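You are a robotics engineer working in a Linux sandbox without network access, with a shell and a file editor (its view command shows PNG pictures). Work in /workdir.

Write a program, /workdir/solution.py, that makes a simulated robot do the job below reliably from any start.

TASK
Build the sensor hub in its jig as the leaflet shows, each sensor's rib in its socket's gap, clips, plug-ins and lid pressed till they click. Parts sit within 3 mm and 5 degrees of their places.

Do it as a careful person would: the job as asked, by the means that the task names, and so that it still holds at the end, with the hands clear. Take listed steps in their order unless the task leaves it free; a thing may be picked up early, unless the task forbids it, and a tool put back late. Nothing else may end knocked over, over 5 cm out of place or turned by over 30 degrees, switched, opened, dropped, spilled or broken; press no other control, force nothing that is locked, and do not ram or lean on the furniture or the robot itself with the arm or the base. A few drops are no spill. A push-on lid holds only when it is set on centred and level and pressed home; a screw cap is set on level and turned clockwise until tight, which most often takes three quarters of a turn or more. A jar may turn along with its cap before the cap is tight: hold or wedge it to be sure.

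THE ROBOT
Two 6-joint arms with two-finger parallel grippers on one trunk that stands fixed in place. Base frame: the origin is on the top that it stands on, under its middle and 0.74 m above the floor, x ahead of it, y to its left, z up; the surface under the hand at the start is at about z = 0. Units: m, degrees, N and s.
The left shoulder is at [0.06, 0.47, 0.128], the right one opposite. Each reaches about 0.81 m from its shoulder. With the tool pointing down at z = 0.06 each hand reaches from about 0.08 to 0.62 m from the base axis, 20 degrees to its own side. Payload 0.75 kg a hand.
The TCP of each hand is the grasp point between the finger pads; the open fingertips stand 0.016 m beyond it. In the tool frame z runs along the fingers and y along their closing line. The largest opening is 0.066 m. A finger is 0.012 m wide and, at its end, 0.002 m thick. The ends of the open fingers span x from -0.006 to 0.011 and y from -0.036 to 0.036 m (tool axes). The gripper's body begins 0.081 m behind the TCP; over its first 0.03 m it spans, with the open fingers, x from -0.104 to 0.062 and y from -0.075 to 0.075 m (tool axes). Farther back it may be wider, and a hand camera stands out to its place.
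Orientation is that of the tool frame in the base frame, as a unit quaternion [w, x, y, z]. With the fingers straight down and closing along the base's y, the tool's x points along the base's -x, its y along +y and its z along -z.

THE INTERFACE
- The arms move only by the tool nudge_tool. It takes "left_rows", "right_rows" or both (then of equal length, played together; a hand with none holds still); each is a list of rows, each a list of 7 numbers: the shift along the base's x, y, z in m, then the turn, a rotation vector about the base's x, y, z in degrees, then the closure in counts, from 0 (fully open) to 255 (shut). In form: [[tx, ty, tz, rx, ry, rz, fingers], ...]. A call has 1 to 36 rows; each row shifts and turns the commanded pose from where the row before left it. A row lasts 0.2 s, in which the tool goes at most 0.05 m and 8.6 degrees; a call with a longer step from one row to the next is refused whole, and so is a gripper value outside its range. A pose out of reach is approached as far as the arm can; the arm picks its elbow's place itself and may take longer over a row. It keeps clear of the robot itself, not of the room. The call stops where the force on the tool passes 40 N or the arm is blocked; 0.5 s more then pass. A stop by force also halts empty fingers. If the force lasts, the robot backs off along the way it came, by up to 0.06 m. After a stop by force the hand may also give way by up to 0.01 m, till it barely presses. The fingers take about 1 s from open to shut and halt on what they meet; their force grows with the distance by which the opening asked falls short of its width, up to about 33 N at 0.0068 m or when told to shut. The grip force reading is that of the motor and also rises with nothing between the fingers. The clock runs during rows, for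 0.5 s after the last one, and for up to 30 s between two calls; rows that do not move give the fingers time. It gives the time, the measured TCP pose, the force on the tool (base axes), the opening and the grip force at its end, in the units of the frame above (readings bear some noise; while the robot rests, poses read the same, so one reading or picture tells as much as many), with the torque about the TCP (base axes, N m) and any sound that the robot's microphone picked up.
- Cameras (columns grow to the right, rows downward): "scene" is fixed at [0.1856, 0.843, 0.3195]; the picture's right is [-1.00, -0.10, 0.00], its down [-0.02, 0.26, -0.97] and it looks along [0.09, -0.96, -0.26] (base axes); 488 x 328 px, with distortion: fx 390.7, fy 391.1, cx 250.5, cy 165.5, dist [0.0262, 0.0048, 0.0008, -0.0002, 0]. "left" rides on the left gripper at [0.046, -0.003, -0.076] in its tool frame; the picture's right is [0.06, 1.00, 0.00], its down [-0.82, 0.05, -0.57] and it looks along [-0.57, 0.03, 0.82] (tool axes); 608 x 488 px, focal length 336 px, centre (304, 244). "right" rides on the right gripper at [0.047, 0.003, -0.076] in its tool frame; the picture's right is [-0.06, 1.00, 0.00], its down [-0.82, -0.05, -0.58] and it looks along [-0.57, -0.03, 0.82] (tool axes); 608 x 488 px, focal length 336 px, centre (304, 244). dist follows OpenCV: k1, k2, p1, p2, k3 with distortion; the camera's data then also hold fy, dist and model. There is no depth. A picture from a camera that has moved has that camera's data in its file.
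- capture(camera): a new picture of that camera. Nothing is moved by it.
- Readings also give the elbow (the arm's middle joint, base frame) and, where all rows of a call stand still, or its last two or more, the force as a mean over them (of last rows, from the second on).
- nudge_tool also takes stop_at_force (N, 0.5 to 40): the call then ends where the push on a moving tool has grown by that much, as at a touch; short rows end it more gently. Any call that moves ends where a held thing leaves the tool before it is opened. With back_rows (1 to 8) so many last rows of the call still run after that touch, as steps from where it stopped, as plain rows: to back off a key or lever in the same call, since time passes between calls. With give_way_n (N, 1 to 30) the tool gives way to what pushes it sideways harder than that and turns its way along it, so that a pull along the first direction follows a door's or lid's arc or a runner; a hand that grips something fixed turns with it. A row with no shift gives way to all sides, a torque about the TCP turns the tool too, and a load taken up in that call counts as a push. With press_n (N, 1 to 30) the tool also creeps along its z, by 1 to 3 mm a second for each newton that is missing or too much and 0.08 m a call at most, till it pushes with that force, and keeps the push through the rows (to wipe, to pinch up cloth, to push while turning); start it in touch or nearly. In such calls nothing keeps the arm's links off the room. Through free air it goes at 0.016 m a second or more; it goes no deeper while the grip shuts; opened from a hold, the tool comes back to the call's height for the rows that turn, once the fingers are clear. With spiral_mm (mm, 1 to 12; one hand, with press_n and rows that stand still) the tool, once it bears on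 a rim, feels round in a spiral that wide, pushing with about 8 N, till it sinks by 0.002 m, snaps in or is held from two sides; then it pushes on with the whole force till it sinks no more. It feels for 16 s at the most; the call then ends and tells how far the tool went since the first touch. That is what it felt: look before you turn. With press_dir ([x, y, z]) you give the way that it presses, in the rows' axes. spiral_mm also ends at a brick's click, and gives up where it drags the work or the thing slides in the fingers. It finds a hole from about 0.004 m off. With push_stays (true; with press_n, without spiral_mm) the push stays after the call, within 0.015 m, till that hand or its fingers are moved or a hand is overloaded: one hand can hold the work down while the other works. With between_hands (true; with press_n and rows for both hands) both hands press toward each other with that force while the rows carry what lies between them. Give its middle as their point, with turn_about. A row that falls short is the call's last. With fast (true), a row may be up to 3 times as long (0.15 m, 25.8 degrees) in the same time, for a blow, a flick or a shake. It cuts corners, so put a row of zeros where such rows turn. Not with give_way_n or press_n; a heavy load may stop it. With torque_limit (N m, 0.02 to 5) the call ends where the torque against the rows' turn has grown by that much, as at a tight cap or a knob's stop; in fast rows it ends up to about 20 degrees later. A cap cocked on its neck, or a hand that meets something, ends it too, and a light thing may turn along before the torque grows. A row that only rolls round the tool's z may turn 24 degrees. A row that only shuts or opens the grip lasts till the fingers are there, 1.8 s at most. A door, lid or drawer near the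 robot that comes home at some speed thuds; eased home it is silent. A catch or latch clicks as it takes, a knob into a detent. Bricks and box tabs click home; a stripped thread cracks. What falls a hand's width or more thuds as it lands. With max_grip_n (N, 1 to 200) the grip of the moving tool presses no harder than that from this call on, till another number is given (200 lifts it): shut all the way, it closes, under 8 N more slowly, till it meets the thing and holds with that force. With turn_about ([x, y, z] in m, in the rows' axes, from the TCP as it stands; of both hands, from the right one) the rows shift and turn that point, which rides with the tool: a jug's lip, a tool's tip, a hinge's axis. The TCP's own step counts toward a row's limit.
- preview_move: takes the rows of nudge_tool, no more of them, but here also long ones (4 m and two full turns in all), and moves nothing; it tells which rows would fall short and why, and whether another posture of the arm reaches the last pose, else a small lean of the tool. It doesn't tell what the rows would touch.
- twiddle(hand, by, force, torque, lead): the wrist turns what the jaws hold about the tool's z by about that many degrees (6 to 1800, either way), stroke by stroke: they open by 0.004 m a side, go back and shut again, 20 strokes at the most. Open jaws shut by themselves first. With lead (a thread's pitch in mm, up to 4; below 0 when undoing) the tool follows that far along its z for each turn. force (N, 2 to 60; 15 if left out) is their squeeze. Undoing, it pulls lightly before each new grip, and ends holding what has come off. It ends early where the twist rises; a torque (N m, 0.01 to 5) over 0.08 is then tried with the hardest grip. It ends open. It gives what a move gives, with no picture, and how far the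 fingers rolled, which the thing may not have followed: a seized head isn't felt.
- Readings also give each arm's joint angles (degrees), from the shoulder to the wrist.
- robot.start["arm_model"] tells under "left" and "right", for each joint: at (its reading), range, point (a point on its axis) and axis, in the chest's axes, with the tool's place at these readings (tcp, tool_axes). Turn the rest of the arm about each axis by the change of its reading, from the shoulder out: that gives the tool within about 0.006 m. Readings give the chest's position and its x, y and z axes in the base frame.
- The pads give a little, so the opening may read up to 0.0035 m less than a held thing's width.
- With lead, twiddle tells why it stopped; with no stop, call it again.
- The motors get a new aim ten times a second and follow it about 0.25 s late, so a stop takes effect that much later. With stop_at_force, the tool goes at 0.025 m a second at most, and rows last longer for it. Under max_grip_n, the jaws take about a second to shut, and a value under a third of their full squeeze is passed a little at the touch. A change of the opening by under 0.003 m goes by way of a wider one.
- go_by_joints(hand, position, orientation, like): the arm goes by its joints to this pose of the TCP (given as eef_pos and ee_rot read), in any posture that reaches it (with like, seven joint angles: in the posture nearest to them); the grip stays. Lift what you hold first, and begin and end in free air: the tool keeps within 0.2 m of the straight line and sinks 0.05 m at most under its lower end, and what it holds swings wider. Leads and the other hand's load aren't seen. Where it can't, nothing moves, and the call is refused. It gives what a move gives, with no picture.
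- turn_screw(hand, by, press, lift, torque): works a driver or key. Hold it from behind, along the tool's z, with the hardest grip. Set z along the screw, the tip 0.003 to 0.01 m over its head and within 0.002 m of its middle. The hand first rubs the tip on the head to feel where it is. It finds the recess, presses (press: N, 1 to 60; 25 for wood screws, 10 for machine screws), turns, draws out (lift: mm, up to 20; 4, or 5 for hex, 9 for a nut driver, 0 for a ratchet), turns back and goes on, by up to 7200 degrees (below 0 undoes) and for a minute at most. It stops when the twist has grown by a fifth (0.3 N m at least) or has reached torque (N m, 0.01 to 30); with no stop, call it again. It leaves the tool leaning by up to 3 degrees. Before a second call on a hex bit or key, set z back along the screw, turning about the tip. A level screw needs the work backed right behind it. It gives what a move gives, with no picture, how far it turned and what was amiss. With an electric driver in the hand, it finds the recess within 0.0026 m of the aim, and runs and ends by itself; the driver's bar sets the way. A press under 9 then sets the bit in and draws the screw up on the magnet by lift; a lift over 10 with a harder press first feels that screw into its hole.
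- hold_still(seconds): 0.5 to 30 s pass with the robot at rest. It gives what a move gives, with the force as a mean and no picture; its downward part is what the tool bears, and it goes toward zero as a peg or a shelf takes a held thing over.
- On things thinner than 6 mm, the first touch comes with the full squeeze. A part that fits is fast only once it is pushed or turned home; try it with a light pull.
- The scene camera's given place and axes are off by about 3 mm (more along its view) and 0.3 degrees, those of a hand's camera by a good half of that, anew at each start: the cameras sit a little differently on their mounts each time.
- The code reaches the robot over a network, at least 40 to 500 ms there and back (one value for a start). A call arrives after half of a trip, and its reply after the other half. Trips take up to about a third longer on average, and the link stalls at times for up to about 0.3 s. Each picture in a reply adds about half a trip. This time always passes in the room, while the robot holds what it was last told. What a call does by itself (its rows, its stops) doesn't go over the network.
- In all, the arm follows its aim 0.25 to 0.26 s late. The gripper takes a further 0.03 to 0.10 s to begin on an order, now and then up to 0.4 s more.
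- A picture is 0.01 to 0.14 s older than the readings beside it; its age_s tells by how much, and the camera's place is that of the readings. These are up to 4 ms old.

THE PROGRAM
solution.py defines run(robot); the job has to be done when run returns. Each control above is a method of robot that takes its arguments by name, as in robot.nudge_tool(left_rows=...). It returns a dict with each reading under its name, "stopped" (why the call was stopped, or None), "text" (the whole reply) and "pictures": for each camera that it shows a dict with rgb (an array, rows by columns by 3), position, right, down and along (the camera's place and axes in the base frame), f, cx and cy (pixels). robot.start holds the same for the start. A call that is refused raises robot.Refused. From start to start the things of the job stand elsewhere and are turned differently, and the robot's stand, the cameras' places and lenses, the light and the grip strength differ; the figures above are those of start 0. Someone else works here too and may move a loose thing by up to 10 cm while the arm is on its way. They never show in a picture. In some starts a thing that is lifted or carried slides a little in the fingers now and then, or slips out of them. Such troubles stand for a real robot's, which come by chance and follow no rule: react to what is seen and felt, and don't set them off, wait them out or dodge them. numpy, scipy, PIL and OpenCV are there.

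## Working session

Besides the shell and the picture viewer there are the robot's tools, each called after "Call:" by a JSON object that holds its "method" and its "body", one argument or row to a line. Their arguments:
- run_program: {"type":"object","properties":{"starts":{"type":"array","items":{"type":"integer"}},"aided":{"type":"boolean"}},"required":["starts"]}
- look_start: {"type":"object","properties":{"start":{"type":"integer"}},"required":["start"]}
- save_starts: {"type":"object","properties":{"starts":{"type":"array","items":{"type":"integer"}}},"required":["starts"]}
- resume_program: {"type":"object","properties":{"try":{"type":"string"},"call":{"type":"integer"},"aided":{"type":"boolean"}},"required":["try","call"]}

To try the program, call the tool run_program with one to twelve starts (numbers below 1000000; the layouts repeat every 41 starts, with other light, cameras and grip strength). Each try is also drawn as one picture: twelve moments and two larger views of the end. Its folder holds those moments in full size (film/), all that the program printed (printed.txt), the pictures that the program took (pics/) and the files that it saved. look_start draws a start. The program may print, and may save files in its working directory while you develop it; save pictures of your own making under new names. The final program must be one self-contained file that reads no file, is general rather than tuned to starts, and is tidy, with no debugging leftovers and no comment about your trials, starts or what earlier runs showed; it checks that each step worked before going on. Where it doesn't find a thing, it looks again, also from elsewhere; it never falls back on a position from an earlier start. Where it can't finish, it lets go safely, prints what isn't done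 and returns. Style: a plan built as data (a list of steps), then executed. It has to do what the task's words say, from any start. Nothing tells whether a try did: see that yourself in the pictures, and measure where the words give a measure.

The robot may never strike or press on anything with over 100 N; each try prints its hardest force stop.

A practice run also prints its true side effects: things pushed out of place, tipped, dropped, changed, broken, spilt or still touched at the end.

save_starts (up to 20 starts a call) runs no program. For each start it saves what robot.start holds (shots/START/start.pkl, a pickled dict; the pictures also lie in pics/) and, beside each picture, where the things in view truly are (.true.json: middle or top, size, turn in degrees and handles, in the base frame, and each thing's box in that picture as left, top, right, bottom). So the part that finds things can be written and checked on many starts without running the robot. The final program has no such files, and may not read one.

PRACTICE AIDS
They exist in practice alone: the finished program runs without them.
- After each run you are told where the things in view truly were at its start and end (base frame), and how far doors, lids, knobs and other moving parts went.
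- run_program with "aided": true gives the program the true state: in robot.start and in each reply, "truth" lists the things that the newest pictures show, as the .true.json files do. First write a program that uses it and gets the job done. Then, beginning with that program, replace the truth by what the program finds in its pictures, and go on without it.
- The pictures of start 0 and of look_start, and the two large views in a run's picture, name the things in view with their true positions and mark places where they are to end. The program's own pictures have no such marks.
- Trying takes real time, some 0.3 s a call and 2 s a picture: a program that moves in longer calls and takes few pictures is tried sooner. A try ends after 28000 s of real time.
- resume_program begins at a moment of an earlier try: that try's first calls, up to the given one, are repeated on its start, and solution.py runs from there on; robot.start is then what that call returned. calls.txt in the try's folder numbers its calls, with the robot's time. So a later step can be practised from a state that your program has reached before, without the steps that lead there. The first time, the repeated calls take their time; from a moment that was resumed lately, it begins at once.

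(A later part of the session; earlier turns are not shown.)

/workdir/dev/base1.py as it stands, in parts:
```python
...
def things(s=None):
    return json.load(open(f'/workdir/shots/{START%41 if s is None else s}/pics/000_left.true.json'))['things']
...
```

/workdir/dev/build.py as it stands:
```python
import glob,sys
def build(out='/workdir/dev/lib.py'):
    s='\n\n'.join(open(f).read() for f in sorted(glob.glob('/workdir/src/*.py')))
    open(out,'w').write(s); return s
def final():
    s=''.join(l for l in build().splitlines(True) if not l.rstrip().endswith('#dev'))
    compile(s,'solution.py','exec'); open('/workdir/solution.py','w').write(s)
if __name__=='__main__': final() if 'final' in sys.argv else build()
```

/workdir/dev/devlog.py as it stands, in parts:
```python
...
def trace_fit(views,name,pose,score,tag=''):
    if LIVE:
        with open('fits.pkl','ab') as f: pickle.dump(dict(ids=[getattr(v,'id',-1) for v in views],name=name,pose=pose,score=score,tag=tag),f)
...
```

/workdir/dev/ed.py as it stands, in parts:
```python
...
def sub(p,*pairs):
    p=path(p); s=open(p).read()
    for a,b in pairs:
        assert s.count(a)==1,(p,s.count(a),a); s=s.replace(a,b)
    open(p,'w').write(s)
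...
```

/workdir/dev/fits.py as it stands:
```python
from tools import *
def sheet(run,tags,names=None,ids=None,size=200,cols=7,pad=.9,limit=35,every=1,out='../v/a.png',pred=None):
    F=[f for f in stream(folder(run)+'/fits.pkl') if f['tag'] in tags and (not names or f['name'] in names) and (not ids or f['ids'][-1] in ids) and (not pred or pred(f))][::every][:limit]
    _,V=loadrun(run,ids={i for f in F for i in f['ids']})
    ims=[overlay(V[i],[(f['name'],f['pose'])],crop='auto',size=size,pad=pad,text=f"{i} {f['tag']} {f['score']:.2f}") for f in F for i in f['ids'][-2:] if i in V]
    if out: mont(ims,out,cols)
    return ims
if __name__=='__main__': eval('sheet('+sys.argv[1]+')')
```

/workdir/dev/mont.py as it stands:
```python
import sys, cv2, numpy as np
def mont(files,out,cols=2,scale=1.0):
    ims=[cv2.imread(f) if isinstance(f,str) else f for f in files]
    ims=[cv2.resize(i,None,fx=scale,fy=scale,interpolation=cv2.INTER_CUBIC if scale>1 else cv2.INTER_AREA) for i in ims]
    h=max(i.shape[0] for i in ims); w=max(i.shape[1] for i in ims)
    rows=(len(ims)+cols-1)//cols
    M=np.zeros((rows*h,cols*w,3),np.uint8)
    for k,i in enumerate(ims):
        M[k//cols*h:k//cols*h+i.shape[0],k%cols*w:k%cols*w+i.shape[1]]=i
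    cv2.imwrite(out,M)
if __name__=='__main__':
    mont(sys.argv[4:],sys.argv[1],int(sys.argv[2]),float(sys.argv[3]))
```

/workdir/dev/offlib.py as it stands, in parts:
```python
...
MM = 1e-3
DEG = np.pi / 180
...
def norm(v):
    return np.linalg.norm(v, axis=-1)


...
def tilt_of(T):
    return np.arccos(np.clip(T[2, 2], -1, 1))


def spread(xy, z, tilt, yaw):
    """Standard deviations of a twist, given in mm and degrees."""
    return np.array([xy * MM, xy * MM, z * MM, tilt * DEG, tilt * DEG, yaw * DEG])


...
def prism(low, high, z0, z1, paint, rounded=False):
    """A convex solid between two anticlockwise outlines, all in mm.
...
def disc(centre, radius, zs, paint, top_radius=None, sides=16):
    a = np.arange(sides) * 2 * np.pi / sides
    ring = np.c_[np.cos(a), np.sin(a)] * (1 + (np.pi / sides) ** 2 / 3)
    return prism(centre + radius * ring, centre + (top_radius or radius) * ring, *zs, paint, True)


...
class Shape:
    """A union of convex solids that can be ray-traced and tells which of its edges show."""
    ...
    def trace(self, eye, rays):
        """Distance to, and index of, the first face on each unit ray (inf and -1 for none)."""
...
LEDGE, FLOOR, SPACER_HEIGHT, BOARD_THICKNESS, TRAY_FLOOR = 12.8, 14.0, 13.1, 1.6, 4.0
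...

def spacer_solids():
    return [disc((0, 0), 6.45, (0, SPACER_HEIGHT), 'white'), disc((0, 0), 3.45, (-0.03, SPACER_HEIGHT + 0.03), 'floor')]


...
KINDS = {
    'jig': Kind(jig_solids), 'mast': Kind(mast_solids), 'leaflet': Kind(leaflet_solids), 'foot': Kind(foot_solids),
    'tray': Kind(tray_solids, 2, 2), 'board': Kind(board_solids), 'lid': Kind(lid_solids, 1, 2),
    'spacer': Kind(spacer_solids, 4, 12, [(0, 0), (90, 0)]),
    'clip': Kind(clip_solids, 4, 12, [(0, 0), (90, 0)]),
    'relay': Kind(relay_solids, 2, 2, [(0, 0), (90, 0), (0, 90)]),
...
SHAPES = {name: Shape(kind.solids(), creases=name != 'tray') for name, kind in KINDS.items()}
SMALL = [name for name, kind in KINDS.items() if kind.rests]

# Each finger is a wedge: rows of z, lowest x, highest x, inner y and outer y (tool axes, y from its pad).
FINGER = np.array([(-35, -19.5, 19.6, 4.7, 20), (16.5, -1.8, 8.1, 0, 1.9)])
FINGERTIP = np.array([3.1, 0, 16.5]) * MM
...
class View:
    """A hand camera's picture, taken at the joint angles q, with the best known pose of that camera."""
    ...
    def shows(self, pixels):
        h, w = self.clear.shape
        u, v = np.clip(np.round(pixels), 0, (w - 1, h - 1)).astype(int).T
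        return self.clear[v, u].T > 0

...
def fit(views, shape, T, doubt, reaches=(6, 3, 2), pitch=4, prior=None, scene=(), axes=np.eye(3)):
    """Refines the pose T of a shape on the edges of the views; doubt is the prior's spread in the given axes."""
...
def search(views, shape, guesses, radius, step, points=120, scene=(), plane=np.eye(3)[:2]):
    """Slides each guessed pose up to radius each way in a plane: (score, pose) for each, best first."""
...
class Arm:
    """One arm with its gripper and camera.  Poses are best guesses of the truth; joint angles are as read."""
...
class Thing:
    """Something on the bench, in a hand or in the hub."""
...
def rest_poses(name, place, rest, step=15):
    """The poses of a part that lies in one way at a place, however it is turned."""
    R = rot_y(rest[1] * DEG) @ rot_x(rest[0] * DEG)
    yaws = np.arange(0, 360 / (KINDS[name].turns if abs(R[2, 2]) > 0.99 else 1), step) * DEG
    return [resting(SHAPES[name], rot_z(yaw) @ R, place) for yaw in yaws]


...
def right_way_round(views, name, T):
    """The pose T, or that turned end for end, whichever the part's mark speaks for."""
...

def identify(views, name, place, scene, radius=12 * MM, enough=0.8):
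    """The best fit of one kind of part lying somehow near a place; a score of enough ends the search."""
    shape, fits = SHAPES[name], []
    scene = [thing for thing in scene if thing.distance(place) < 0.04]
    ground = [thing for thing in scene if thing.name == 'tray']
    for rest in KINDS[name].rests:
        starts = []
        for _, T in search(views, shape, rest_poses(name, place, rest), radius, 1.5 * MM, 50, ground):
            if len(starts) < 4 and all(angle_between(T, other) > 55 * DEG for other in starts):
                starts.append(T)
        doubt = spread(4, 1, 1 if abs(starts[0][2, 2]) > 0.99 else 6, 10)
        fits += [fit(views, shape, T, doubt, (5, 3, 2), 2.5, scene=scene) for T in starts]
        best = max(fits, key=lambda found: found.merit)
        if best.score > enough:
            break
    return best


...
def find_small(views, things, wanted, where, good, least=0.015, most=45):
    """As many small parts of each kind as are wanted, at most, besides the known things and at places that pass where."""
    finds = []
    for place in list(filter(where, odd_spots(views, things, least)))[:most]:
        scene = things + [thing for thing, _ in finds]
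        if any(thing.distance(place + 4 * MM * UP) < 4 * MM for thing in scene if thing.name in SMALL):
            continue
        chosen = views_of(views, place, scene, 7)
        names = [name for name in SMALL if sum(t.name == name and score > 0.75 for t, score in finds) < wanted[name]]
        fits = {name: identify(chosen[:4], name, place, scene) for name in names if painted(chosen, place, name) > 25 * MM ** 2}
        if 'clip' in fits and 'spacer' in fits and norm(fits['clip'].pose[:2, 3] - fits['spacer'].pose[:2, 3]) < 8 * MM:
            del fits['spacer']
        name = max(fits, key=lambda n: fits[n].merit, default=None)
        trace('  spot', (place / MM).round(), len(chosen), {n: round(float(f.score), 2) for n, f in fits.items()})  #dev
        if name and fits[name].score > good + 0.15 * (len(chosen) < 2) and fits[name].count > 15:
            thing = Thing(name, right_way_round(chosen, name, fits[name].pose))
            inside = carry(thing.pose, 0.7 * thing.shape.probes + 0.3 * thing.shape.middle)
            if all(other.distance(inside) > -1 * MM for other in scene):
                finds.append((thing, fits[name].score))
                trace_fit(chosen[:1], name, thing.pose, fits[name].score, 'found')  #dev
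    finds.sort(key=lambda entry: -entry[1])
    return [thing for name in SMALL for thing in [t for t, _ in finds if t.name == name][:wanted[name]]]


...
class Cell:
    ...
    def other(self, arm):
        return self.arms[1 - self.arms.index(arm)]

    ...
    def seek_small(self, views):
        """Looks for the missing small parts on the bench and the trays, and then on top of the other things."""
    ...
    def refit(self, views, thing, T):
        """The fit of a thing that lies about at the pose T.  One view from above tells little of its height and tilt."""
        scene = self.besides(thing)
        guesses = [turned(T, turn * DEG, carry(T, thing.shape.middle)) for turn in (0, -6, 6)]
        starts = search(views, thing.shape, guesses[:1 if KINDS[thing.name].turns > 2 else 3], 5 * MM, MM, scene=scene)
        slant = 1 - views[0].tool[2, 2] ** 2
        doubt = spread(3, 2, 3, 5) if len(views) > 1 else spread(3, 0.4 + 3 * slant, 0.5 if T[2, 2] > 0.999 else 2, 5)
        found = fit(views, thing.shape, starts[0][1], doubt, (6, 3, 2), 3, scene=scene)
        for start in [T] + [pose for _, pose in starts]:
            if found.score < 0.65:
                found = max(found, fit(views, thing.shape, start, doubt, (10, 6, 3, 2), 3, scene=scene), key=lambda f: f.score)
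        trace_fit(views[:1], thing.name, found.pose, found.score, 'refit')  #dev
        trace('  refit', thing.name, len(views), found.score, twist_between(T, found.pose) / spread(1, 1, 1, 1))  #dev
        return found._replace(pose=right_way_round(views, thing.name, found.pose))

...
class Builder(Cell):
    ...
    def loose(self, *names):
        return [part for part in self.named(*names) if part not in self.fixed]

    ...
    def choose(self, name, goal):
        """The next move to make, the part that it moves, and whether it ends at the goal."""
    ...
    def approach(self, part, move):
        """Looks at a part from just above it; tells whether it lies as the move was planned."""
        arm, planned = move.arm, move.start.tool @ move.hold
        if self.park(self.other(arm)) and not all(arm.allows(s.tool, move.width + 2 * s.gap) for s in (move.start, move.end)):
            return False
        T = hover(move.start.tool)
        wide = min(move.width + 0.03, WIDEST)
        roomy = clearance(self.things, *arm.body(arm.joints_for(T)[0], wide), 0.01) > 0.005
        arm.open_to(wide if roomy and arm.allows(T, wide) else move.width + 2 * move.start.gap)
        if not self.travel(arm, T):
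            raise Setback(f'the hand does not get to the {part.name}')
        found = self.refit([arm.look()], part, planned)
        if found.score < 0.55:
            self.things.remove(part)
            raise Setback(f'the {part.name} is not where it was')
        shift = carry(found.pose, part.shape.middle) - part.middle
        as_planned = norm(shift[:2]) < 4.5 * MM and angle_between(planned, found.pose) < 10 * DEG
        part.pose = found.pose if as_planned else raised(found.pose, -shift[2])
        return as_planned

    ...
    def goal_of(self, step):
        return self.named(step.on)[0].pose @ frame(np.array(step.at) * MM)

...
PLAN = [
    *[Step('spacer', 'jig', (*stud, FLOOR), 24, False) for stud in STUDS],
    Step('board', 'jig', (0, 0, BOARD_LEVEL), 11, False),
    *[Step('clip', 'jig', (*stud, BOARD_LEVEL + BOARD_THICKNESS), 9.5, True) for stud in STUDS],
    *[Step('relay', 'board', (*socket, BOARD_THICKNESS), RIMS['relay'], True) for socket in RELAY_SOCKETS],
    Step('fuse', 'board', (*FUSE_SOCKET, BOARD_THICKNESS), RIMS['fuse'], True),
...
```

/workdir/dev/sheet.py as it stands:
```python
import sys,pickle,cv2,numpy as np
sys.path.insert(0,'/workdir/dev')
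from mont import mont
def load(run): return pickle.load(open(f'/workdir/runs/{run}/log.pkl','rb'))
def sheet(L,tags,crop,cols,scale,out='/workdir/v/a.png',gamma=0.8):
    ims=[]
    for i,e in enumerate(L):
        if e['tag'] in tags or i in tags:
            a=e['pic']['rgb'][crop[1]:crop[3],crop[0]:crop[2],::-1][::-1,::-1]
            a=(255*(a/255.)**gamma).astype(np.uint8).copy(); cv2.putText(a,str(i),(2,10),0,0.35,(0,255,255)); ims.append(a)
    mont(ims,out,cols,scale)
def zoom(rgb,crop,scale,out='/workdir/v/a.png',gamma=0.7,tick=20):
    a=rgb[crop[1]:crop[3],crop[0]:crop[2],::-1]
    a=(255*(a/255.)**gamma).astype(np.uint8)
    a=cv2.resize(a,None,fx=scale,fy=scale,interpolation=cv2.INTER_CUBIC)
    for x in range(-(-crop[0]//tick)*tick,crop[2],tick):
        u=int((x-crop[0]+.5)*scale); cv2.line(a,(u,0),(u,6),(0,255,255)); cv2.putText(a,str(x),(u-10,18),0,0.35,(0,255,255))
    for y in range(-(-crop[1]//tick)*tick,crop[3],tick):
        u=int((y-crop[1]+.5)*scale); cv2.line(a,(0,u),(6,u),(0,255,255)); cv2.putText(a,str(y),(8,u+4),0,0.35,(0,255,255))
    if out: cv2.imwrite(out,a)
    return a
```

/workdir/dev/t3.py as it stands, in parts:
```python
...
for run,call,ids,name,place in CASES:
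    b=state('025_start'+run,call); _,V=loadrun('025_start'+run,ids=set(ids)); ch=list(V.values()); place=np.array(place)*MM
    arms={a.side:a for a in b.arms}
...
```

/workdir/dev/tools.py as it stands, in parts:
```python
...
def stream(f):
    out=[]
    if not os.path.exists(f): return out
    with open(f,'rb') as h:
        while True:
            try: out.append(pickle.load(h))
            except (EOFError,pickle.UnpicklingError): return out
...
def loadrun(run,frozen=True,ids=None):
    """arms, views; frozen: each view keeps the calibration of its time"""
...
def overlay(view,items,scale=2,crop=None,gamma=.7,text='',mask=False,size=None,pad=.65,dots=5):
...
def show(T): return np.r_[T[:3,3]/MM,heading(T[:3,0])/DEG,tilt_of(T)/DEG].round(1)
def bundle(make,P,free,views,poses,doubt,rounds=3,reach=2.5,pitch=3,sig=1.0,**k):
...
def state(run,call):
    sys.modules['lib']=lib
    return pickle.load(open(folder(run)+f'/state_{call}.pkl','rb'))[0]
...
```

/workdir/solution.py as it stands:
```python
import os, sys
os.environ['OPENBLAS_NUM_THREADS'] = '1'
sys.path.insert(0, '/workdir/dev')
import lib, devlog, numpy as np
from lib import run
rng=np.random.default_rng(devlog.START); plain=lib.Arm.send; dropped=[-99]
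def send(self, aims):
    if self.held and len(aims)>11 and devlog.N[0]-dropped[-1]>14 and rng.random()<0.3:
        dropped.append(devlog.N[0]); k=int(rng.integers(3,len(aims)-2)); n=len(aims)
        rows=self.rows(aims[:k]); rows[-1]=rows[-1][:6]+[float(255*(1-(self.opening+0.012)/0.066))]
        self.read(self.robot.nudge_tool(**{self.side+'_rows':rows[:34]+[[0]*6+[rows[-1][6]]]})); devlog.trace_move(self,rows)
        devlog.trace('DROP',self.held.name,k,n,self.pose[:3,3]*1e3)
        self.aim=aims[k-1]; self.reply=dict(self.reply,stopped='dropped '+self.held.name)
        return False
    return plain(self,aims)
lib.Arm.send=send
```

View /workdir/v/a.png

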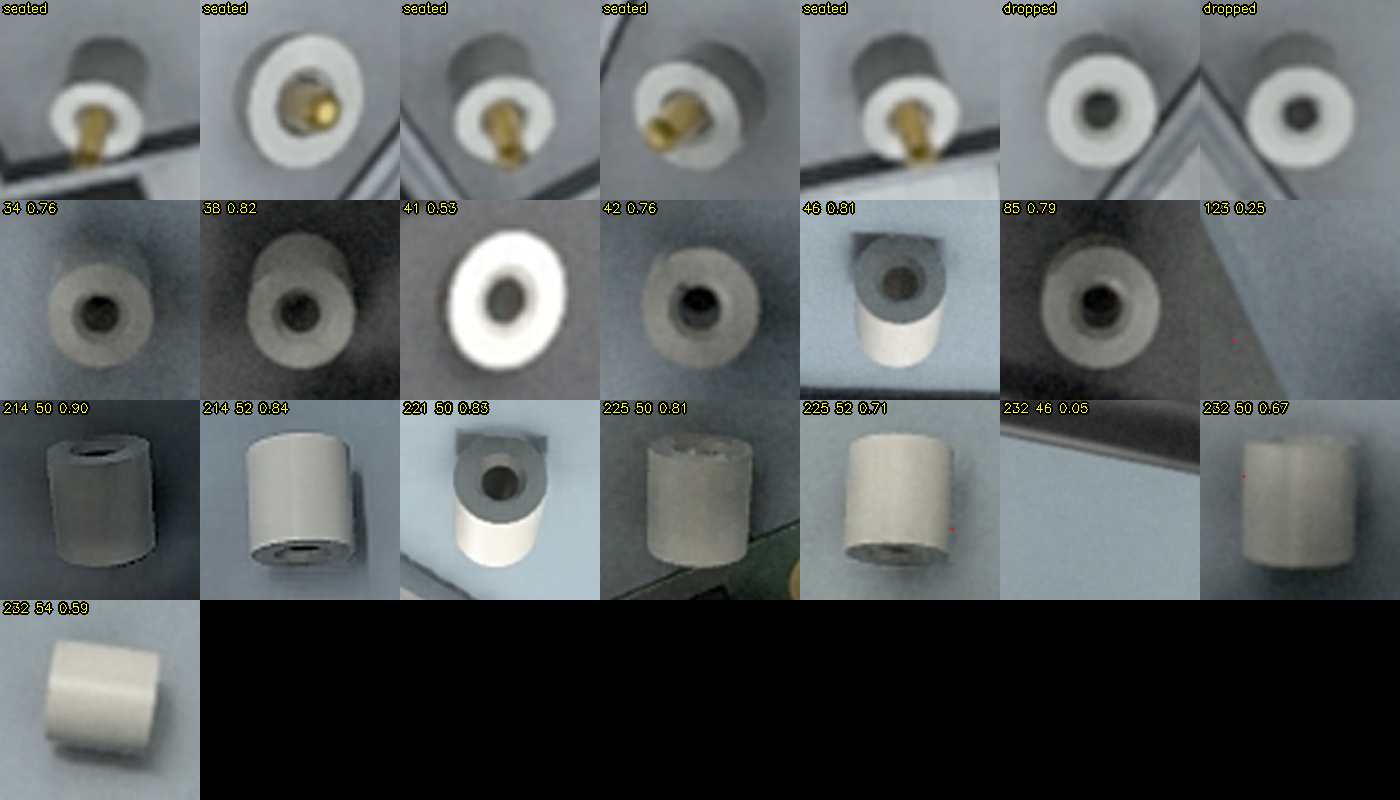

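```bash
cd /workdir/dev && cat > t4.py <<'E'
from tools import *
from collections import defaultdict
S=defaultdict(list)
for run in sorted(glob.glob('/workdir/runs/02[0-5]_start*')):
    for f in stream(run+'/fits.pkl'):
        if f['tag'] in('found','refit','placed'): S[f['name'],f['tag']].append(f['score'])
for k in sorted(S):
    s=np.sort(S[k]); print(k,len(s),'median %.2f'%np.median(s),s[(s>.4)][:12].round(2))
E
python3 t4.py; sed -n 1,132p ../src/10_solids.py
```

```text
('block', 'found') 49 median 0.79 [0.7  0.73 0.74 0.74 0.75 0.75 0.75 0.76 0.76 0.76 0.76 0.77]
('block', 'placed') 42 median 0.90 [0.62 0.78 0.78 0.81 0.82 0.83 0.83 0.84 0.85 0.86 0.86 0.87]
('block', 'refit') 64 median 0.87 [0.69 0.69 0.73 0.76 0.77 0.77 0.78 0.78 0.78 0.79 0.79 0.8 ]
('board', 'placed') 45 median 0.79 [0.61 0.67 0.69 0.71 0.71 0.71 0.73 0.73 0.74 0.74 0.75 0.76]
('board', 'refit') 52 median 0.80 [0.69 0.71 0.72 0.73 0.73 0.73 0.74 0.75 0.75 0.76 0.76 0.76]
('clip', 'found') 200 median 0.76 [0.57 0.63 0.65 0.68 0.68 0.69 0.69 0.7  0.7  0.7  0.7  0.71]
('clip', 'placed') 179 median 0.79 [0.56 0.62 0.62 0.63 0.63 0.64 0.65 0.66 0.66 0.66 0.66 0.67]
('clip', 'refit') 255 median 0.79 [0.46 0.47 0.54 0.55 0.56 0.61 0.65 0.66 0.66 0.67 0.67 0.68]
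('fuse', 'found') 49 median 0.87 [0.75 0.77 0.78 0.79 0.8  0.81 0.82 0.83 0.83 0.83 0.84 0.84]
('fuse', 'placed') 43 median 0.82 [0.56 0.59 0.61 0.63 0.64 0.65 0.7  0.7  0.7  0.71 0.74 0.75]
('fuse', 'refit') 88 median 0.89 [0.62 0.76 0.79 0.8  0.81 0.81 0.81 0.82 0.83 0.83 0.83 0.83]
('lid', 'placed') 41 median 0.92 [0.86 0.88 0.89 0.89 0.9  0.9  0.9  0.91 0.91 0.92 0.92 0.92]
('lid', 'refit') 57 median 0.92 [0.64 0.67 0.68 0.69 0.69 0.69 0.71 0.72 0.72 0.73 0.77 0.79]
('relay', 'found') 99 median 0.87 [0.69 0.79 0.79 0.79 0.8  0.8  0.8  0.81 0.81 0.81 0.82 0.82]
('relay', 'placed') 86 median 0.90 [0.82 0.82 0.84 0.85 0.85 0.85 0.85 0.86 0.86 0.86 0.86 0.86]
('relay', 'refit') 129 median 0.89 [0.42 0.68 0.71 0.73 0.74 0.76 0.76 0.77 0.78 0.79 0.79 0.79]
('sensor', 'found') 198 median 0.80 [0.56 0.61 0.62 0.63 0.64 0.65 0.66 0.66 0.66 0.67 0.68 0.7 ]
('sensor', 'placed') 168 median 0.80 [0.63 0.68 0.69 0.69 0.7  0.7  0.7  0.71 0.71 0.71 0.71 0.71]
('sensor', 'refit') 275 median 0.81 [0.66 0.66 0.66 0.66 0.66 0.67 0.68 0.68 0.68 0.68 0.69 0.7 ]
('spacer', 'found') 207 median 0.81 [0.59 0.59 0.6  0.62 0.63 0.64 0.65 0.65 0.66 0.66 0.66 0.66]
('spacer', 'placed') 184 median 0.84 [0.63 0.64 0.67 0.7  0.72 0.72 0.72 0.72 0.73 0.73 0.73 0.73]
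('spacer', 'refit') 216 median 0.81 [0.42 0.52 0.53 0.56 0.59 0.6  0.61 0.62 0.63 0.63 0.64 0.65]
('tray', 'refit') 35 median 0.80 [0.72 0.73 0.76 0.76 0.76 0.77 0.77 0.78 0.78 0.78 0.79 0.79]
# ---------------------------------------------------------------------------- solid models

PAINT = {
    'bench': (0.60, 0.71, 0.80), 'white': (0.92, 0.92, 0.90), 'black': (0.14, 0.14, 0.15),
    'alloy': (0.80, 0.80, 0.80), 'grey': (0.62, 0.63, 0.64), 'brass': (0.62, 0.50, 0.22),
    'pcb': (0.16, 0.36, 0.25), 'gold': (0.85, 0.75, 0.42), 'beige': (0.78, 0.74, 0.64),
    'green': (0.22, 0.58, 0.30), 'blue': (0.18, 0.33, 0.68), 'yellow': (0.92, 0.70, 0.15),
    'red': (0.78, 0.17, 0.15), 'maroon': (0.32, 0.10, 0.13), 'brown': (0.42, 0.27, 0.18),
    'lid': (0.78, 0.79, 0.78), 'dark': (0.30, 0.30, 0.31), 'floor': (0.53, 0.54, 0.55),
    'tray': (0.33, 0.33, 0.35), 'amber': (0.90, 0.68, 0.15),
}

Solid = namedtuple('Solid', 'corners normals offsets edges paint')


def prism(low, high, z0, z1, paint, rounded=False):
    """A convex solid between two anticlockwise outlines, all in mm.

    An edge is (corner, corner, face, face, whether it shows only on the outline).
    """
    n = len(low)
    corners = np.r_[np.c_[low, np.full(n, z0)], np.c_[high, np.full(n, z1)]] * MM
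    sides = unit(np.cross(np.roll(corners[:n], -1, 0) - corners[:n], corners[n:] - corners[:n]))
    normals = np.r_[sides, [-UP, UP]]
    offsets = np.r_[(sides * corners[:n]).sum(1), -z0 * MM, z1 * MM]
    edges = []
    for i in range(n):
        j = (i + 1) % n
        edges += [(i, j, i, n, 0), (n + i, n + j, i, n + 1, 0), (j, n + j, i, j, rounded)]
    return Solid(corners, normals, offsets, np.array(edges, int), paint)


def box(xs, ys, zs, paint):
    (x0, x1), (y0, y1) = sorted(xs), sorted(ys)
    outline = [(x0, y0), (x1, y0), (x1, y1), (x0, y1)]
    return prism(outline, outline, *zs, paint)


def slab(centre, size, zs, paint):
    (x, y), (a, b) = centre, np.array(size) / 2
    return box((x - a, x + a), (y - b, y + b), zs, paint)


def disc(centre, radius, zs, paint, top_radius=None, sides=16):
    a = np.arange(sides) * 2 * np.pi / sides
    ring = np.c_[np.cos(a), np.sin(a)] * (1 + (np.pi / sides) ** 2 / 3)
    return prism(centre + radius * ring, centre + (top_radius or radius) * ring, *zs, paint, True)


def walls(centre, size, thick, zs, paint, gap=None):
    """Four walls round a rectangle; the front one may have a gap between two x offsets."""
    (x, y), (a, b) = centre, np.array(size) / 2
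    front = [(-a, gap[0]), (gap[1], a)] if gap else [(-a, a)]
    return ([box((x + u, x + v), (y - b, y - b + thick), zs, paint) for u, v in front]
            + [box((x - a, x + a), (y + b - thick, y + b), zs, paint)]
            + [box((x + s * a, x + s * (a - thick)), (y - b + thick, y + b - thick), zs, paint) for s in (-1, 1)])


def placed(solids, T):
    out = []
    for s in solids:
        normals = s.normals @ T[:3, :3].T
        out.append(s._replace(corners=carry(T, s.corners), normals=normals, offsets=s.offsets + normals @ T[:3, 3]))
    return out


Outline = namedtuple('Outline', 'points tangents faces edge along')


class Shape:
    """A union of convex solids that can be ray-traced and tells which of its edges show."""

    def __init__(self, solids, creases=True):
        self.solids, self.creases = solids, creases
        self.offsets = np.concatenate([s.offsets for s in solids])
        self.first = np.cumsum([0] + [len(s.normals) for s in solids])
        self.normals = np.concatenate([s.normals for s in solids] + [[UP]])
        self.paints = np.array([s.paint for s in solids for _ in s.normals] + ['bench'])
        self.colours = np.log([PAINT[p] for p in self.paints])
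        self.ends = np.concatenate([s.corners[s.edges[:, :2]] for s in solids])
        self.sides = np.concatenate([s.edges[:, 2:4] + k for s, k in zip(solids, self.first)])
        self.rounded = np.concatenate([s.edges[:, 4] for s in solids]) > 0
        self.middles = np.array([s.corners.mean(0) for s in solids])
        self.radii = np.array([norm(s.corners - m).max() for s, m in zip(solids, self.middles)])
        self.corners = np.concatenate([s.corners for s in solids])
        self.low, self.high = self.corners.min(0), self.corners.max(0)
        self.middle = (self.low + self.high) / 2
        self.radius = norm(self.corners - self.middle).max()
        self.probes = self.along_edges(np.arange(len(self.ends)), norm(self.ends[:, 1] - self.ends[:, 0]), 80)[0]

    def along_edges(self, edges, lengths, count):
        """That many points spread evenly over these edges: the points, their edges and how far along they lie."""
        total = np.cumsum(lengths)
        marks = (np.arange(count) + 0.5) * lengths.sum() / max(count, 1)
        k = np.searchsorted(total, marks)
        along = 0.1 + 0.8 * (total[k] - marks) / lengths[k]
        a, b = self.ends[edges[k], 0], self.ends[edges[k], 1]
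        return a + along[:, None] * (b - a), edges[k], along

    def trace(self, eye, rays):
        """Distance to, and index of, the first face on each unit ray (inf and -1 for none)."""
        depth, face = np.full(len(rays), np.inf), np.full(len(rays), -1)
        to = self.middles - eye
        near = (to @ rays.T) ** 2 >= ((to * to).sum(1) - self.radii ** 2)[:, None]
        for k in np.flatnonzero(near.any(1)):
            s, i = self.solids[k], np.flatnonzero(near[k])
            slope = s.normals @ rays[i].T + 1e-15
            t = (s.offsets - s.normals @ eye)[:, None] / slope
            entries = np.where(slope < 0, t, -np.inf)
            enter = entries.max(0)
            hit = (enter < np.where(slope > 0, t, np.inf).min(0)) & (enter < depth[i]) & (enter > 0)
            depth[i[hit]] = enter[hit]
            face[i[hit]] = entries[:, hit].argmax(0) + self.first[k]
        return depth, face

    def outline(self, eye, pitch, aside):
        """Points on the edges seen from eye, an angle of pitch apart, with the faces either side."""
        a, b = self.ends[:, 0], self.ends[:, 1]
        front = np.einsum('ijk,ik->ij', self.normals[self.sides], eye - a) > 0
        shown = np.flatnonzero(np.where(self.rounded, front[:, 0] ^ front[:, 1], front.any(1)))
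        length = norm(unit(a[shown] - eye) - unit(b[shown] - eye)) / pitch
        points, edge, along = self.along_edges(shown, length, int(length.sum()))
        tangents, rays = unit(b - a)[edge], unit(points - eye)
        across = unit(np.cross(rays, tangents)) * aside
        depth, face = self.trace(eye, np.r_[rays, unit(rays - across), unit(rays + across)])
        n = len(points)
        faces = face[n:].reshape(2, n).T
        alike = ((self.paints[faces[:, 0]] == self.paints[faces[:, 1]])
                 & ((self.normals[faces[:, 0]] * self.normals[faces[:, 1]]).sum(1) > (0.6 if self.creases else -2)))
        keep = (depth[:n] > norm(points - eye) - 0.3 * MM) & ~alike
        return Outline(points[keep], tangents[keep], faces[keep], edge[keep], along[keep])
```

```bash
cd /workdir/dev && cat > t2.py <<'E'
from fits import *
ims=[]
for run in sorted(glob.glob('/workdir/runs/02[0-5]_start*')):
    F=[f for f in stream(run+'/fits.pkl') if f['name'] in('spacer','sensor') and f['tag'] in('found','refit') and .41<f['score']<.645]
    if not F: continue
    _,V=loadrun(run,ids={i for f in F for i in f['ids']})
    ims+=[overlay(V[f['ids'][0]],[(f['name'],f['pose'])],crop='auto',size=190,pad=.9,dots=9,text=f"{run[-12:]} {f['ids'][0]} {f['tag'][0]} {f['score']:.2f}") for f in F]
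mont(ims[:28],'../v/a.png',7)
E
python3 t2.py; cd ..; grep -h "spot" runs/02[0-5]_*/log.txt | grep -o "'spacer': 0\.[4-6][0-9]*" | sort | uniq -c | tr '\n' ' '
```

```text
     24 'spacer': 0.4      17 'spacer': 0.41      23 'spacer': 0.42      21 'spacer': 0.43      23 'spacer': 0.44      36 'spacer': 0.45      21 'spacer': 0.46      20 'spacer': 0.47      22 'spacer': 0.48      29 'spacer': 0.49      24 'spacer': 0.5      31 'spacer': 0.51      32 'spacer': 0.52      34 'spacer': 0.53      31 'spacer': 0.54      22 'spacer': 0.55      25 'spacer': 0.56      27 'spacer': 0.57      19 'spacer': 0.58      21 'spacer': 0.59      15 'spacer': 0.6      18 'spacer': 0.61      14 'spacer': 0.62      14 'spacer': 0.63      13 'spacer': 0.64       9 'spacer': 0.65      13 'spacer': 0.66       6 'spacer': 0.67       6 'spacer': 0.68      10 'spacer': 0.69 
```

View /workdir/v/a.png

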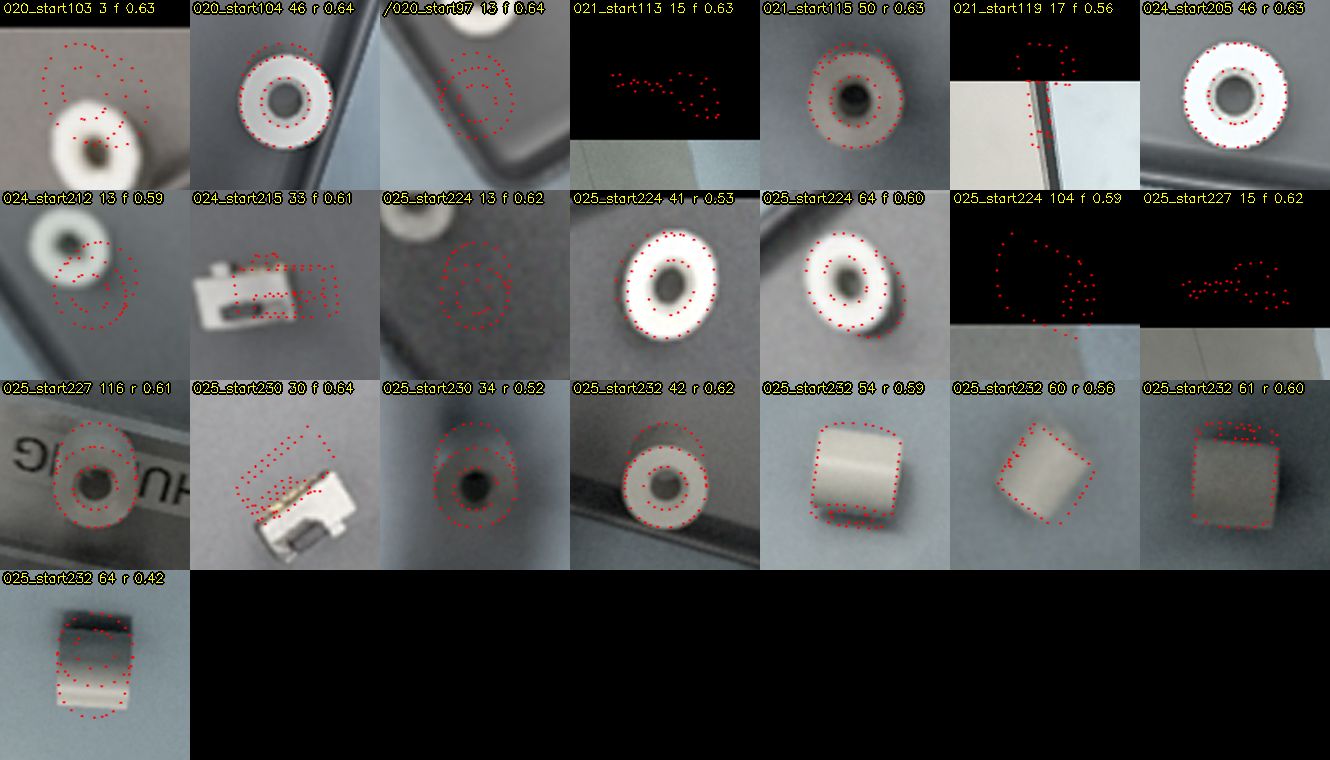

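```bash
cd /workdir/dev && cat > t5.py <<'E'
from tools import *
def make(P):
    H=SPACER_HEIGHT; d=P['d']
    solids=[disc((0,0),P['R'],(d,H-d),'white'),disc((0,0),P['r'],(d-.03,H-d+.03),'dark')]
    ring=disc((0,0),1,(0,1),'white').corners[:16,:2]/MM
    for a,b in zip(ring,np.roll(ring,-1,0)):
        o=lambda r:[r*a,P['R']*a,P['R']*b,r*b]
        solids+=[prism(o(3.45),o(P['r']),0,d,'white',True),prism(o(P['r']),o(3.45),H-d,H,'white',True)]
    return solids
if __name__=='__main__':
    data=[]
    for run in sorted(glob.glob('/workdir/runs/02[0145]_start*')):
        F=[f for f in stream(run+'/fits.pkl') if f['name']=='spacer' and f['tag'] in('refit','held','placed') and f['score']>.41]
        F=[f for k,f in enumerate(F) if k%4==0 or f['score']<.66]
        _,V=loadrun(run,ids={i for f in F for i in f['ids']})
        for f in F:
            v=V[f['ids'][0]]; v.arm.robot=None; v.arm.reply=None; data.append((run[-3:],f,v))
    pickle.dump(data,open('/workdir/v/spacers.pkl','wb')); print(len(data))
    R=[(f,v) for _,f,v in data if f['tag']=='refit' and abs(f['pose'][2,2])>.99][:40]
    bundle(make,dict(d=1.1,r=2.3,R=6.45),['d','r','R'],[v for f,v in R],[f['pose'] for f,v in R],spread(3,.05,.5,.1),rounds=3)
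E
python3 t5.py
```

```text
214
scores [0.92 0.88 0.89 0.86 0.81 0.91 0.79 0.9  0.85 0.82 0.89 0.8  0.81 0.9  0.74 0.85 0.79 0.85 0.85 0.86 0.81 0.9  0.92 0.91 0.89 0.86 0.86 0.96 0.84 0.77 0.87 0.69 0.89 0.89 0.85 0.76 0.87 0.86 0.82
 0.86]
d=0.50, r=2.47, R=6.48
```

```bash
cd /workdir/dev && cat > t6.py <<'E'
from t5 import *
data=pickle.load(open('/workdir/v/spacers.pkl','rb'))
H=SPACER_HEIGHT
R=[(f,v) for _,f,v in data if f['tag']=='refit' and abs(f['pose'][2,2])>.99][:50]
P,_=bundle(make,dict(d=.6,r=2.45,R=6.48),['d','r','R'],[v for f,v in R],[f['pose'] for f,v in R],spread(3,.05,.5,.1),rounds=3)
M={'old':SHAPES['spacer'],'ring':Shape(make(P)),
 'flat':Shape([disc((0,0),6.45,(0,H),'white'),disc((0,0),2.45,(-.03,H+.03),'dark')]),
 'both':Shape([disc((0,0),6.45,(0,H),'white'),disc((0,0),3.45,(-.02,H+.02),'grey'),disc((0,0),2.4,(-.04,H+.04),'dark')])}
for tag in ('refit','held'):
    out={k:[] for k in M}
    for run,f,v in data:
        if f['tag']!=tag: continue
        for k,s in M.items():
            tool=v.tool[:3,:3]
            g=fit([v],s,f['pose'],spread(3,.4,.5,5),(6,3,2),3) if tag=='refit' else fit([v],s,f['pose'],np.array([.5,.4,.03,.5,.1,.5])*spread(1,1,1,1),(4,3,2),3,axes=tool)
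            out[k].append(np.r_[g.score,g.crosswise,(g.pose-f['pose'])[:3,3]@tool/MM])
    for k in M:
        o=np.array(out[k]); print(tag,k,len(o),'mean',o.mean(0).round(2),'sd',o.std(0).round(2),'low',np.sort(o[:,0])[:8].round(2))
E
python3 t6.py
```

```text
scores [0.92 0.88 0.9  0.86 0.81 0.92 0.79 0.9  0.84 0.81 0.88 0.81 0.82 0.9  0.75 0.87 0.8  0.85 0.86 0.86 0.83 0.92 0.91 0.9  0.89 0.85 0.86 0.95 0.85 0.78 0.86 0.69 0.89 0.9  0.84 0.78 0.86 0.87 0.84
 0.87 0.83 0.82 0.87 0.91 0.86 0.86 0.88 0.9  0.86 0.9 ]
d=0.47, r=2.47, R=6.48
refit old 181 mean [ 0.8   0.81  0.03  0.   -0.08] sd [0.08 0.09 0.03 0.03 0.04] low [0.45 0.52 0.56 0.59 0.63 0.63 0.64 0.65]
refit ring 181 mean [ 0.85  0.85  0.07 -0.01 -0.02] sd [0.09 0.1  0.07 0.07 0.06] low [0.38 0.51 0.54 0.59 0.59 0.61 0.64 0.66]
refit flat 181 mean [ 0.85  0.84  0.07 -0.   -0.05] sd [0.07 0.09 0.05 0.05 0.04] low [0.38 0.57 0.6  0.64 0.7  0.7  0.7  0.71]
refit both 181 mean [ 0.78  0.77  0.05 -0.   -0.07] sd [0.07 0.08 0.04 0.04 0.04] low [0.36 0.51 0.55 0.56 0.6  0.64 0.64 0.66]
held old 23 mean [ 0.77  0.78  0.   -0.01 -0.  ] sd [0.12 0.12 0.01 0.03 0.  ] low [0.55 0.56 0.56 0.61 0.63 0.64 0.73 0.74]
held ring 23 mean [0.69 0.69 0.12 0.03 0.  ] sd [0.14 0.13 0.19 0.12 0.  ] low [0.38 0.4  0.41 0.5  0.59 0.64 0.66 0.67]
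held flat 23 mean [ 0.71  0.71  0.01 -0.02  0.  ] sd [0.13 0.13 0.14 0.03 0.  ] low [0.41 0.42 0.49 0.54 0.64 0.67 0.68 0.69]
held both 23 mean [ 0.68  0.69  0.   -0.01 -0.  ] sd [0.12 0.12 0.03 0.04 0.  ] low [0.42 0.44 0.49 0.53 0.57 0.6  0.66 0.67]
```

```bash
cd /workdir/dev && cat ed.py | head -30 && python3 - <<'E'
from ed import *
sub('20',("""def spacer_solids():
    return [disc((0, 0), 6.45, (0, SPACER_HEIGHT), 'white'), disc((0, 0), 3.45, (-0.03, SPACER_HEIGHT + 0.03), 'floor')]
""","""def spacer_solids(hole=3.45, paint='floor'):
    return [disc((0, 0), 6.45, (0, SPACER_HEIGHT), 'white'), disc((0, 0), hole, (-0.03, SPACER_HEIGHT + 0.03), paint)]
"""),("""SMALL = [name for name, kind in KINDS.items() if kind.rests]
""","""SMALL = [name for name, kind in KINDS.items() if kind.rests]
# In some light the rim of a spacer's countersink fades, and only its bore shows.
OTHER_LOOKS = {'spacer': [Shape(spacer_solids(2.45, 'dark'))]}
"""))
sub('60',("""def identify(views, name, place, scene, radius=12 * MM, enough=0.8):
""","""def in_any_light(views, name, found, scene):
    \"\"\"The fit, or a better one of another look that the part may have.\"\"\"
    others = [fit(views, shape, found.pose, spread(1, 0.4, 0.5, 2), (3, 2), 3, scene=scene) for shape in OTHER_LOOKS.get(name, [])]
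    return max([found] + others, key=lambda other: other.score)


def propped(views, name, place, found, scene):
    \"\"\"In place of a middling fit, a good one of the part leaning on something, if there is one.\"\"\"
    if not 0.4 < found.score < 0.7:
        return found
    tilts = [tilt for angle in (30, 60, 120, 150) for tilt in ((angle, 0), (0, angle))]
    starts = [T for tilt in tilts for _, T in search(views, SHAPES[name], rest_poses(name, place, tilt), 12 * MM, 1.5 * MM, 50)[:2]]
    fits = [fit(views, SHAPES[name], T, spread(4, 4, 15, 15), (8, 5, 3, 2), 2.5, scene=scene) for T in [found.pose] + starts]
    best = max(fits, key=lambda other: other.merit)
    return best if best.score > max(0.72, found.score + 0.12) and len(views) > 1 else found


def identify(views, name, place, scene, radius=12 * MM, enough=0.8):
"""),("""        if best.score > enough:
            break
    return best
""","""        if best.score > enough:
            return best
    return in_any_light(views, name, best, scene)
"""),("""        if name and fits[name].score > good + 0.15 * (len(chosen) < 2) and fits[name].count > 15:
            thing = Thing(name, right_way_round(chosen, name, fits[name].pose))
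""","""        found = name and propped(chosen[:4], name, place, fits[name], scene)
        if name and found is not fits[name]: trace('  propped', name, found.score, tilt_of(found.pose) / DEG)  #dev
        if found and found.score > good + 0.15 * (len(chosen) < 2) and found.count > 15:
            thing = Thing(name, right_way_round(chosen, name, found.pose))
"""),("""                finds.append((thing, fits[name].score))
                trace_fit(chosen[:1], name, thing.pose, fits[name].score, 'found')  #dev""","""                finds.append((thing, found.score))
                trace_fit(chosen[:1], name, thing.pose, found.score, 'found')  #dev"""))
sub('70',("""        trace_fit(views[:1], thing.name, found.pose, found.score, 'refit')  #dev
""","""        if found.score < 0.65:
            found = in_any_light(views, thing.name, found, scene)
        trace_fit(views[:1], thing.name, found.pose, found.score, 'refit')  #dev
"""))
sub('80',("if found.score < 0.55:\n            self.things.remove(part)","if found.score < 0.5:\n            self.things.remove(part)"))
E
cat > t7.py <<'E'
from tools import *
lib.trace=print; lib.trace_fit=lambda *a:None
CASES=[('222',339,(71,72,73),'clip'),('224',202,(86,87,88),'spacer'),('227',645,(145,146,147),'relay'),('230',498,(89,90,91),'block')]
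lib.Arm.allows=lambda *a:True
for run,call,ids,name in CASES:
    print('==',run)
    b=state('025_start'+run,call); _,V=loadrun('025_start'+run,ids=set(ids)); ch=list(V.values())
    arms={a.side:a for a in b.arms}
    for v in ch: v.arm.cast=arms[v.arm.side].cast
    for t in b.loose(name): b.things.remove(t)
    t=time.time(); b.seek_small(ch); print(time.time()-t,[show(t.pose) for t in b.loose(name)])
    step=[s for s in PLAN if s not in b.fitted][0]
    try:
        m,p,d=b.choose(name,b.goal_of(step)); print('move',m.cost,m.width,d,p.name)
    except Exception as e: print('ERR',repr(e))
E
python3 t7.py | grep -v "{}$"
```

```text
import glob
def path(p): return glob.glob(f'/workdir/src/*{p}*.py')[0]
def sub(p,*pairs):
    p=path(p); s=open(p).read()
    for a,b in pairs:
        assert s.count(a)==1,(p,s.count(a),a); s=s.replace(a,b)
    open(p,'w').write(s)
def cut(p,a,b,new):
    """replace from a up to (not including) b"""
    p=path(p); s=open(p).read(); assert s.count(a)==1,(p,s.count(a),a); i=s.index(a); j=s.index(b,i+len(a)) if b else len(s)
    open(p,'w').write(s[:i]+new+s[j:])
def add(p,new): open(path(p),'a').write(new)
== 222
  spot [510. 235.   0.] 3 {'clip': 0.51}
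  propped clip 0.8417411540954264 138.1758184138643
2.2159500122070312 [array([ 511.2,  227.5,   14.5, -145.9,  138.2])]
move 10.483945344150067 0.013000000000000001 False clip
== 224
  spot [549. 109.   0.] 1 {'spacer': 0.33}
  spot [543. -65.   0.] 1 {'spacer': 0.44}
  spot [444.  58.   0.] 2 {'spacer': 0.74}
  spot [552.  76.   0.] 1 {'spacer': 0.34}
  spot [336.  16.  14.] 3 {'spacer': 0.72}
  spot [273. -65.  14.] 2 {'spacer': 0.8}
  spot [336.  52.  14.] 3 {'spacer': 0.71}
  spot [357. -80.  11.] 3 {'spacer': 0.35}
  spot [252. -86.  11.] 1 {'spacer': 0.39}
  spot [354.  91.  11.] 3 {'spacer': 0.33}
  spot [336. -44.  14.] 3 {'spacer': 0.31}
  spot [318. -74.  20.] 3 {'spacer': 0.38}
  spot [225.  16.   8.] 2 {'spacer': 0.38}
  spot [225.  -8.   8.] 3 {'spacer': 0.45}
  spot [372.   7.   8.] 3 {'spacer': 0.16}
  spot [336. -71.  14.] 3 {'spacer': 0.37}
  spot [237. -77.  11.] 2 {'spacer': 0.41}
6.6063902378082275 [array([334.2,  14.1,  13.2,  -0.8,   0. ])]
move 1.3485914682734035 0.0127 True spacer
== 227
  spot [324.  28.  29.] 3 {'relay': 0.61}
  propped relay 0.8839772952498824 10.342042829208957
  spot [312.  16.  29.] 3 {'relay': 0.57}
5.3813722133636475 [array([327.3,  32.2,  35.1,  91.6,  10.3])]
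move 0.9515030896406343 0.015 True relay
== 230
  spot [ 240. -125.    0.] 3 {'block': 0.51}
  propped block 0.792060985345412 140.81806523090822
3.491980791091919 [array([ 244.4, -122.5,   21.9, -130.4,  140.8])]
move 11.18970050555677 0.0141 False block
```

```bash
cd /workdir/dev && cat > t8.py <<'E'
from tools import *
log=[]
lib.trace=lambda *a:log.append(a); lib.trace_fit=lambda *a:None
runs=sorted(glob.glob('/workdir/runs/02[0145]_start*'))[int(sys.argv[1])::2]
for run in runs:
    first=int(open(run+'/states.txt').readline().split()[0])
    b=state(run,first); arms={a.side:a for a in b.arms}; views=[]
    with open(run+'/views.pkl','rb') as h:
        while True:
            e=pickle.load(h)
            if e['call']>first: break
            views.append(View(e['picture'],arms[e['side']],e['q'],e['opening']))
    old=b.loose(*SMALL)
    for t in old: b.things.remove(t)
    log.clear(); t=time.time(); b.seek_small(views); new=b.loose(*SMALL)
    diff=[(n.name,show(n.pose)) for n in new if not any(o.name==n.name and norm(o.middle-n.middle)<1.5*MM and abs(tilt_of(o.pose)-tilt_of(n.pose))<4*DEG for o in old)]
    print(run[-12:],len(old),len(new),round(time.time()-t),diff,[(a[1],round(a[2],2),round(a[3])) for a in log if a[0]=='  propped'],flush=True)
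E
(timeout 560 python3 t8.py 0 > ../v/r0.txt 2>&1 &) ; sleep 3; timeout 555 python3 t8.py 1 > ../v/r1.txt 2>&1; sleep 5; cat ../v/r0.txt ../v/r1.txt
```

```text
020_start100 16 16 52 [] [('sensor', np.float64(0.75), 7)]
020_start103 16 16 59 [] []
/020_start93 16 16 55 [] [('sensor', np.float64(0.85), 95)]
/020_start95 16 16 27 [] []
/020_start97 16 16 46 [] [('spacer', np.float64(0.98), 151)]
/020_start99 16 16 42 [] []
021_start107 16 16 49 [] [('sensor', np.float64(0.84), 51)]
021_start112 16 16 61 [] [('spacer', np.float64(0.84), 52)]
021_start114 16 16 44 [] [('spacer', np.float64(0.78), 81)]
021_start116 16 16 55 [] []
021_start119 16 16 33 [] []
021_start122 16 16 28 [] []
020_start102 16 16 30 [] []
020_start104 16 16 50 [] [('sensor', np.float64(0.76), 124), ('sensor', np.float64(0.97), 17)]
/020_start94 16 16 27 [] []
/020_start96 16 16 43 [] [('sensor', np.float64(0.73), 88)]
/020_start98 16 16 48 [] [('sensor', np.float64(0.89), 121)]
021_start106 16 16 25 [] []
021_start108 16 16 32 [] []
021_start113 16 16 52 [] []
021_start115 16 16 26 [] []
021_start118 16 16 51 [] []
021_start121 16 16 27 [] []
024_start205 16 16 40 [] []
024_start213 16 16 41 [] []
024_start215 16 16 37 [] []
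```

```bash
cd /workdir/dev && python3 - <<'E'
from ed import *
sub('60',("""    if not 0.4 < found.score < 0.7:
        return found
""","""    if not 0.4 < found.score < 0.7 or found.count < 80 or len(views) < 2:
        return found
"""),("""    return best if best.score > max(0.72, found.score + 0.12) and len(views) > 1 else found
""","""    return best if best.score > max(0.72, found.score + 0.12) and best.count > 0.8 * found.count else found
"""),("trace('  propped', name, found.score, tilt_of(found.pose) / DEG)","trace('  propped', name, found.score, tilt_of(found.pose) / DEG, found.count, fits[name].count, fits[name].score, place / MM)"))
E
sed -i "s#^runs=.*#runs=[folder('start'+s) for s in sys.argv[1:]]#; s#round(a\[3\])) for#round(a[3]),a[4:]) for#" t8.py
(timeout 560 python3 t8.py 100 93 97 107 112 217 219 222 224 > ../v/r0.txt 2>&1 &) ; sleep 3; timeout 555 python3 t8.py 114 104 96 98 212 214 216 218 220 > ../v/r1.txt 2>&1; sleep 15; cat ../v/r0.txt ../v/r1.txt
```

```text
020_start100 16 16 50 [] []
/020_start93 16 16 51 [] []
/020_start97 16 16 48 [] []
021_start107 16 16 48 [] []
021_start112 16 16 52 [] []
024_start217 16 16 28 [] []
024_start219 16 16 25 [] []
025_start222 16 16 54 [] [('sensor', np.float64(0.74), 94, (np.int64(97), np.int64(109), np.float64(0.5098656396537312), array([ 444., -293.,    0.]))), ('sensor', np.float64(0.73), 93, (np.int64(92), np.int64(100), np.float64(0.5816914111812277), array([ 468., -293.,    0.])))]
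021_start114 16 16 37 [] []
020_start104 16 16 45 [] []
/020_start96 16 16 43 [] []
/020_start98 16 16 52 [] []
024_start212 16 16 36 [] []
024_start214 16 16 30 [] []
024_start216 16 16 48 [] []
024_start218 16 16 31 [] []
024_start220 16 16 32 [] []
```

```bash
cd /workdir/dev && python3 - <<'E'
from ed import *
sub('60',("finds.append((thing, found.score))","finds.append((thing, fits[name].score))"))
E
python3 t7.py | grep -v "spot"; cd .. && python3 dev/build.py && python3 dev/build.py final && python3 -m pyflakes solution.py 2>&1 | head; awk 'length>130' solution.py | wc -l; grep -c "trace(\|#dev" solution.py; grep -n "trace" solution.py | head; cp solution.py v/solution_026.py
```

```text
== 222
  propped clip 0.8417411540954264 138.1758184138643 210 191 0.508826959472359 [510. 235.   0.]
2.14650821685791 [array([ 511.2,  227.5,   14.5, -145.9,  138.2])]
move 10.483945344150067 0.013000000000000001 False clip
== 224
5.142521858215332 [array([334.2,  14.1,  13.2,  -0.8,   0. ])]
move 1.3485914682734035 0.0127 True spacer
== 227
  propped relay 0.8839772952498824 10.342042829208957 341 290 0.6070827050004691 [324.    28.    28.52]
5.187030792236328 [array([327.3,  32.2,  35.1,  91.6,  10.3])]
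move 0.9515030896406343 0.015 True relay
== 230
  propped block 0.792060985345412 140.81806523090822 337 282 0.5074209596528831 [ 240. -125.    0.]
3.3048572540283203 [array([ 244.4, -122.5,   21.9, -130.4,  140.8])]
move 11.18970050555677 0.0141 False block
python3.13: No module named pyflakes
4
3
198:    """A union of convex solids that can be ray-traced and tells which of its edges show."""
227:    def trace(self, eye, rays):
252:        depth, face = self.trace(eye, np.r_[rays, unit(rays - across), unit(rays + across)])
496:            d, face = shape.trace(carry(inverse(T), eye), rays[near] @ T[:3, :3])
```

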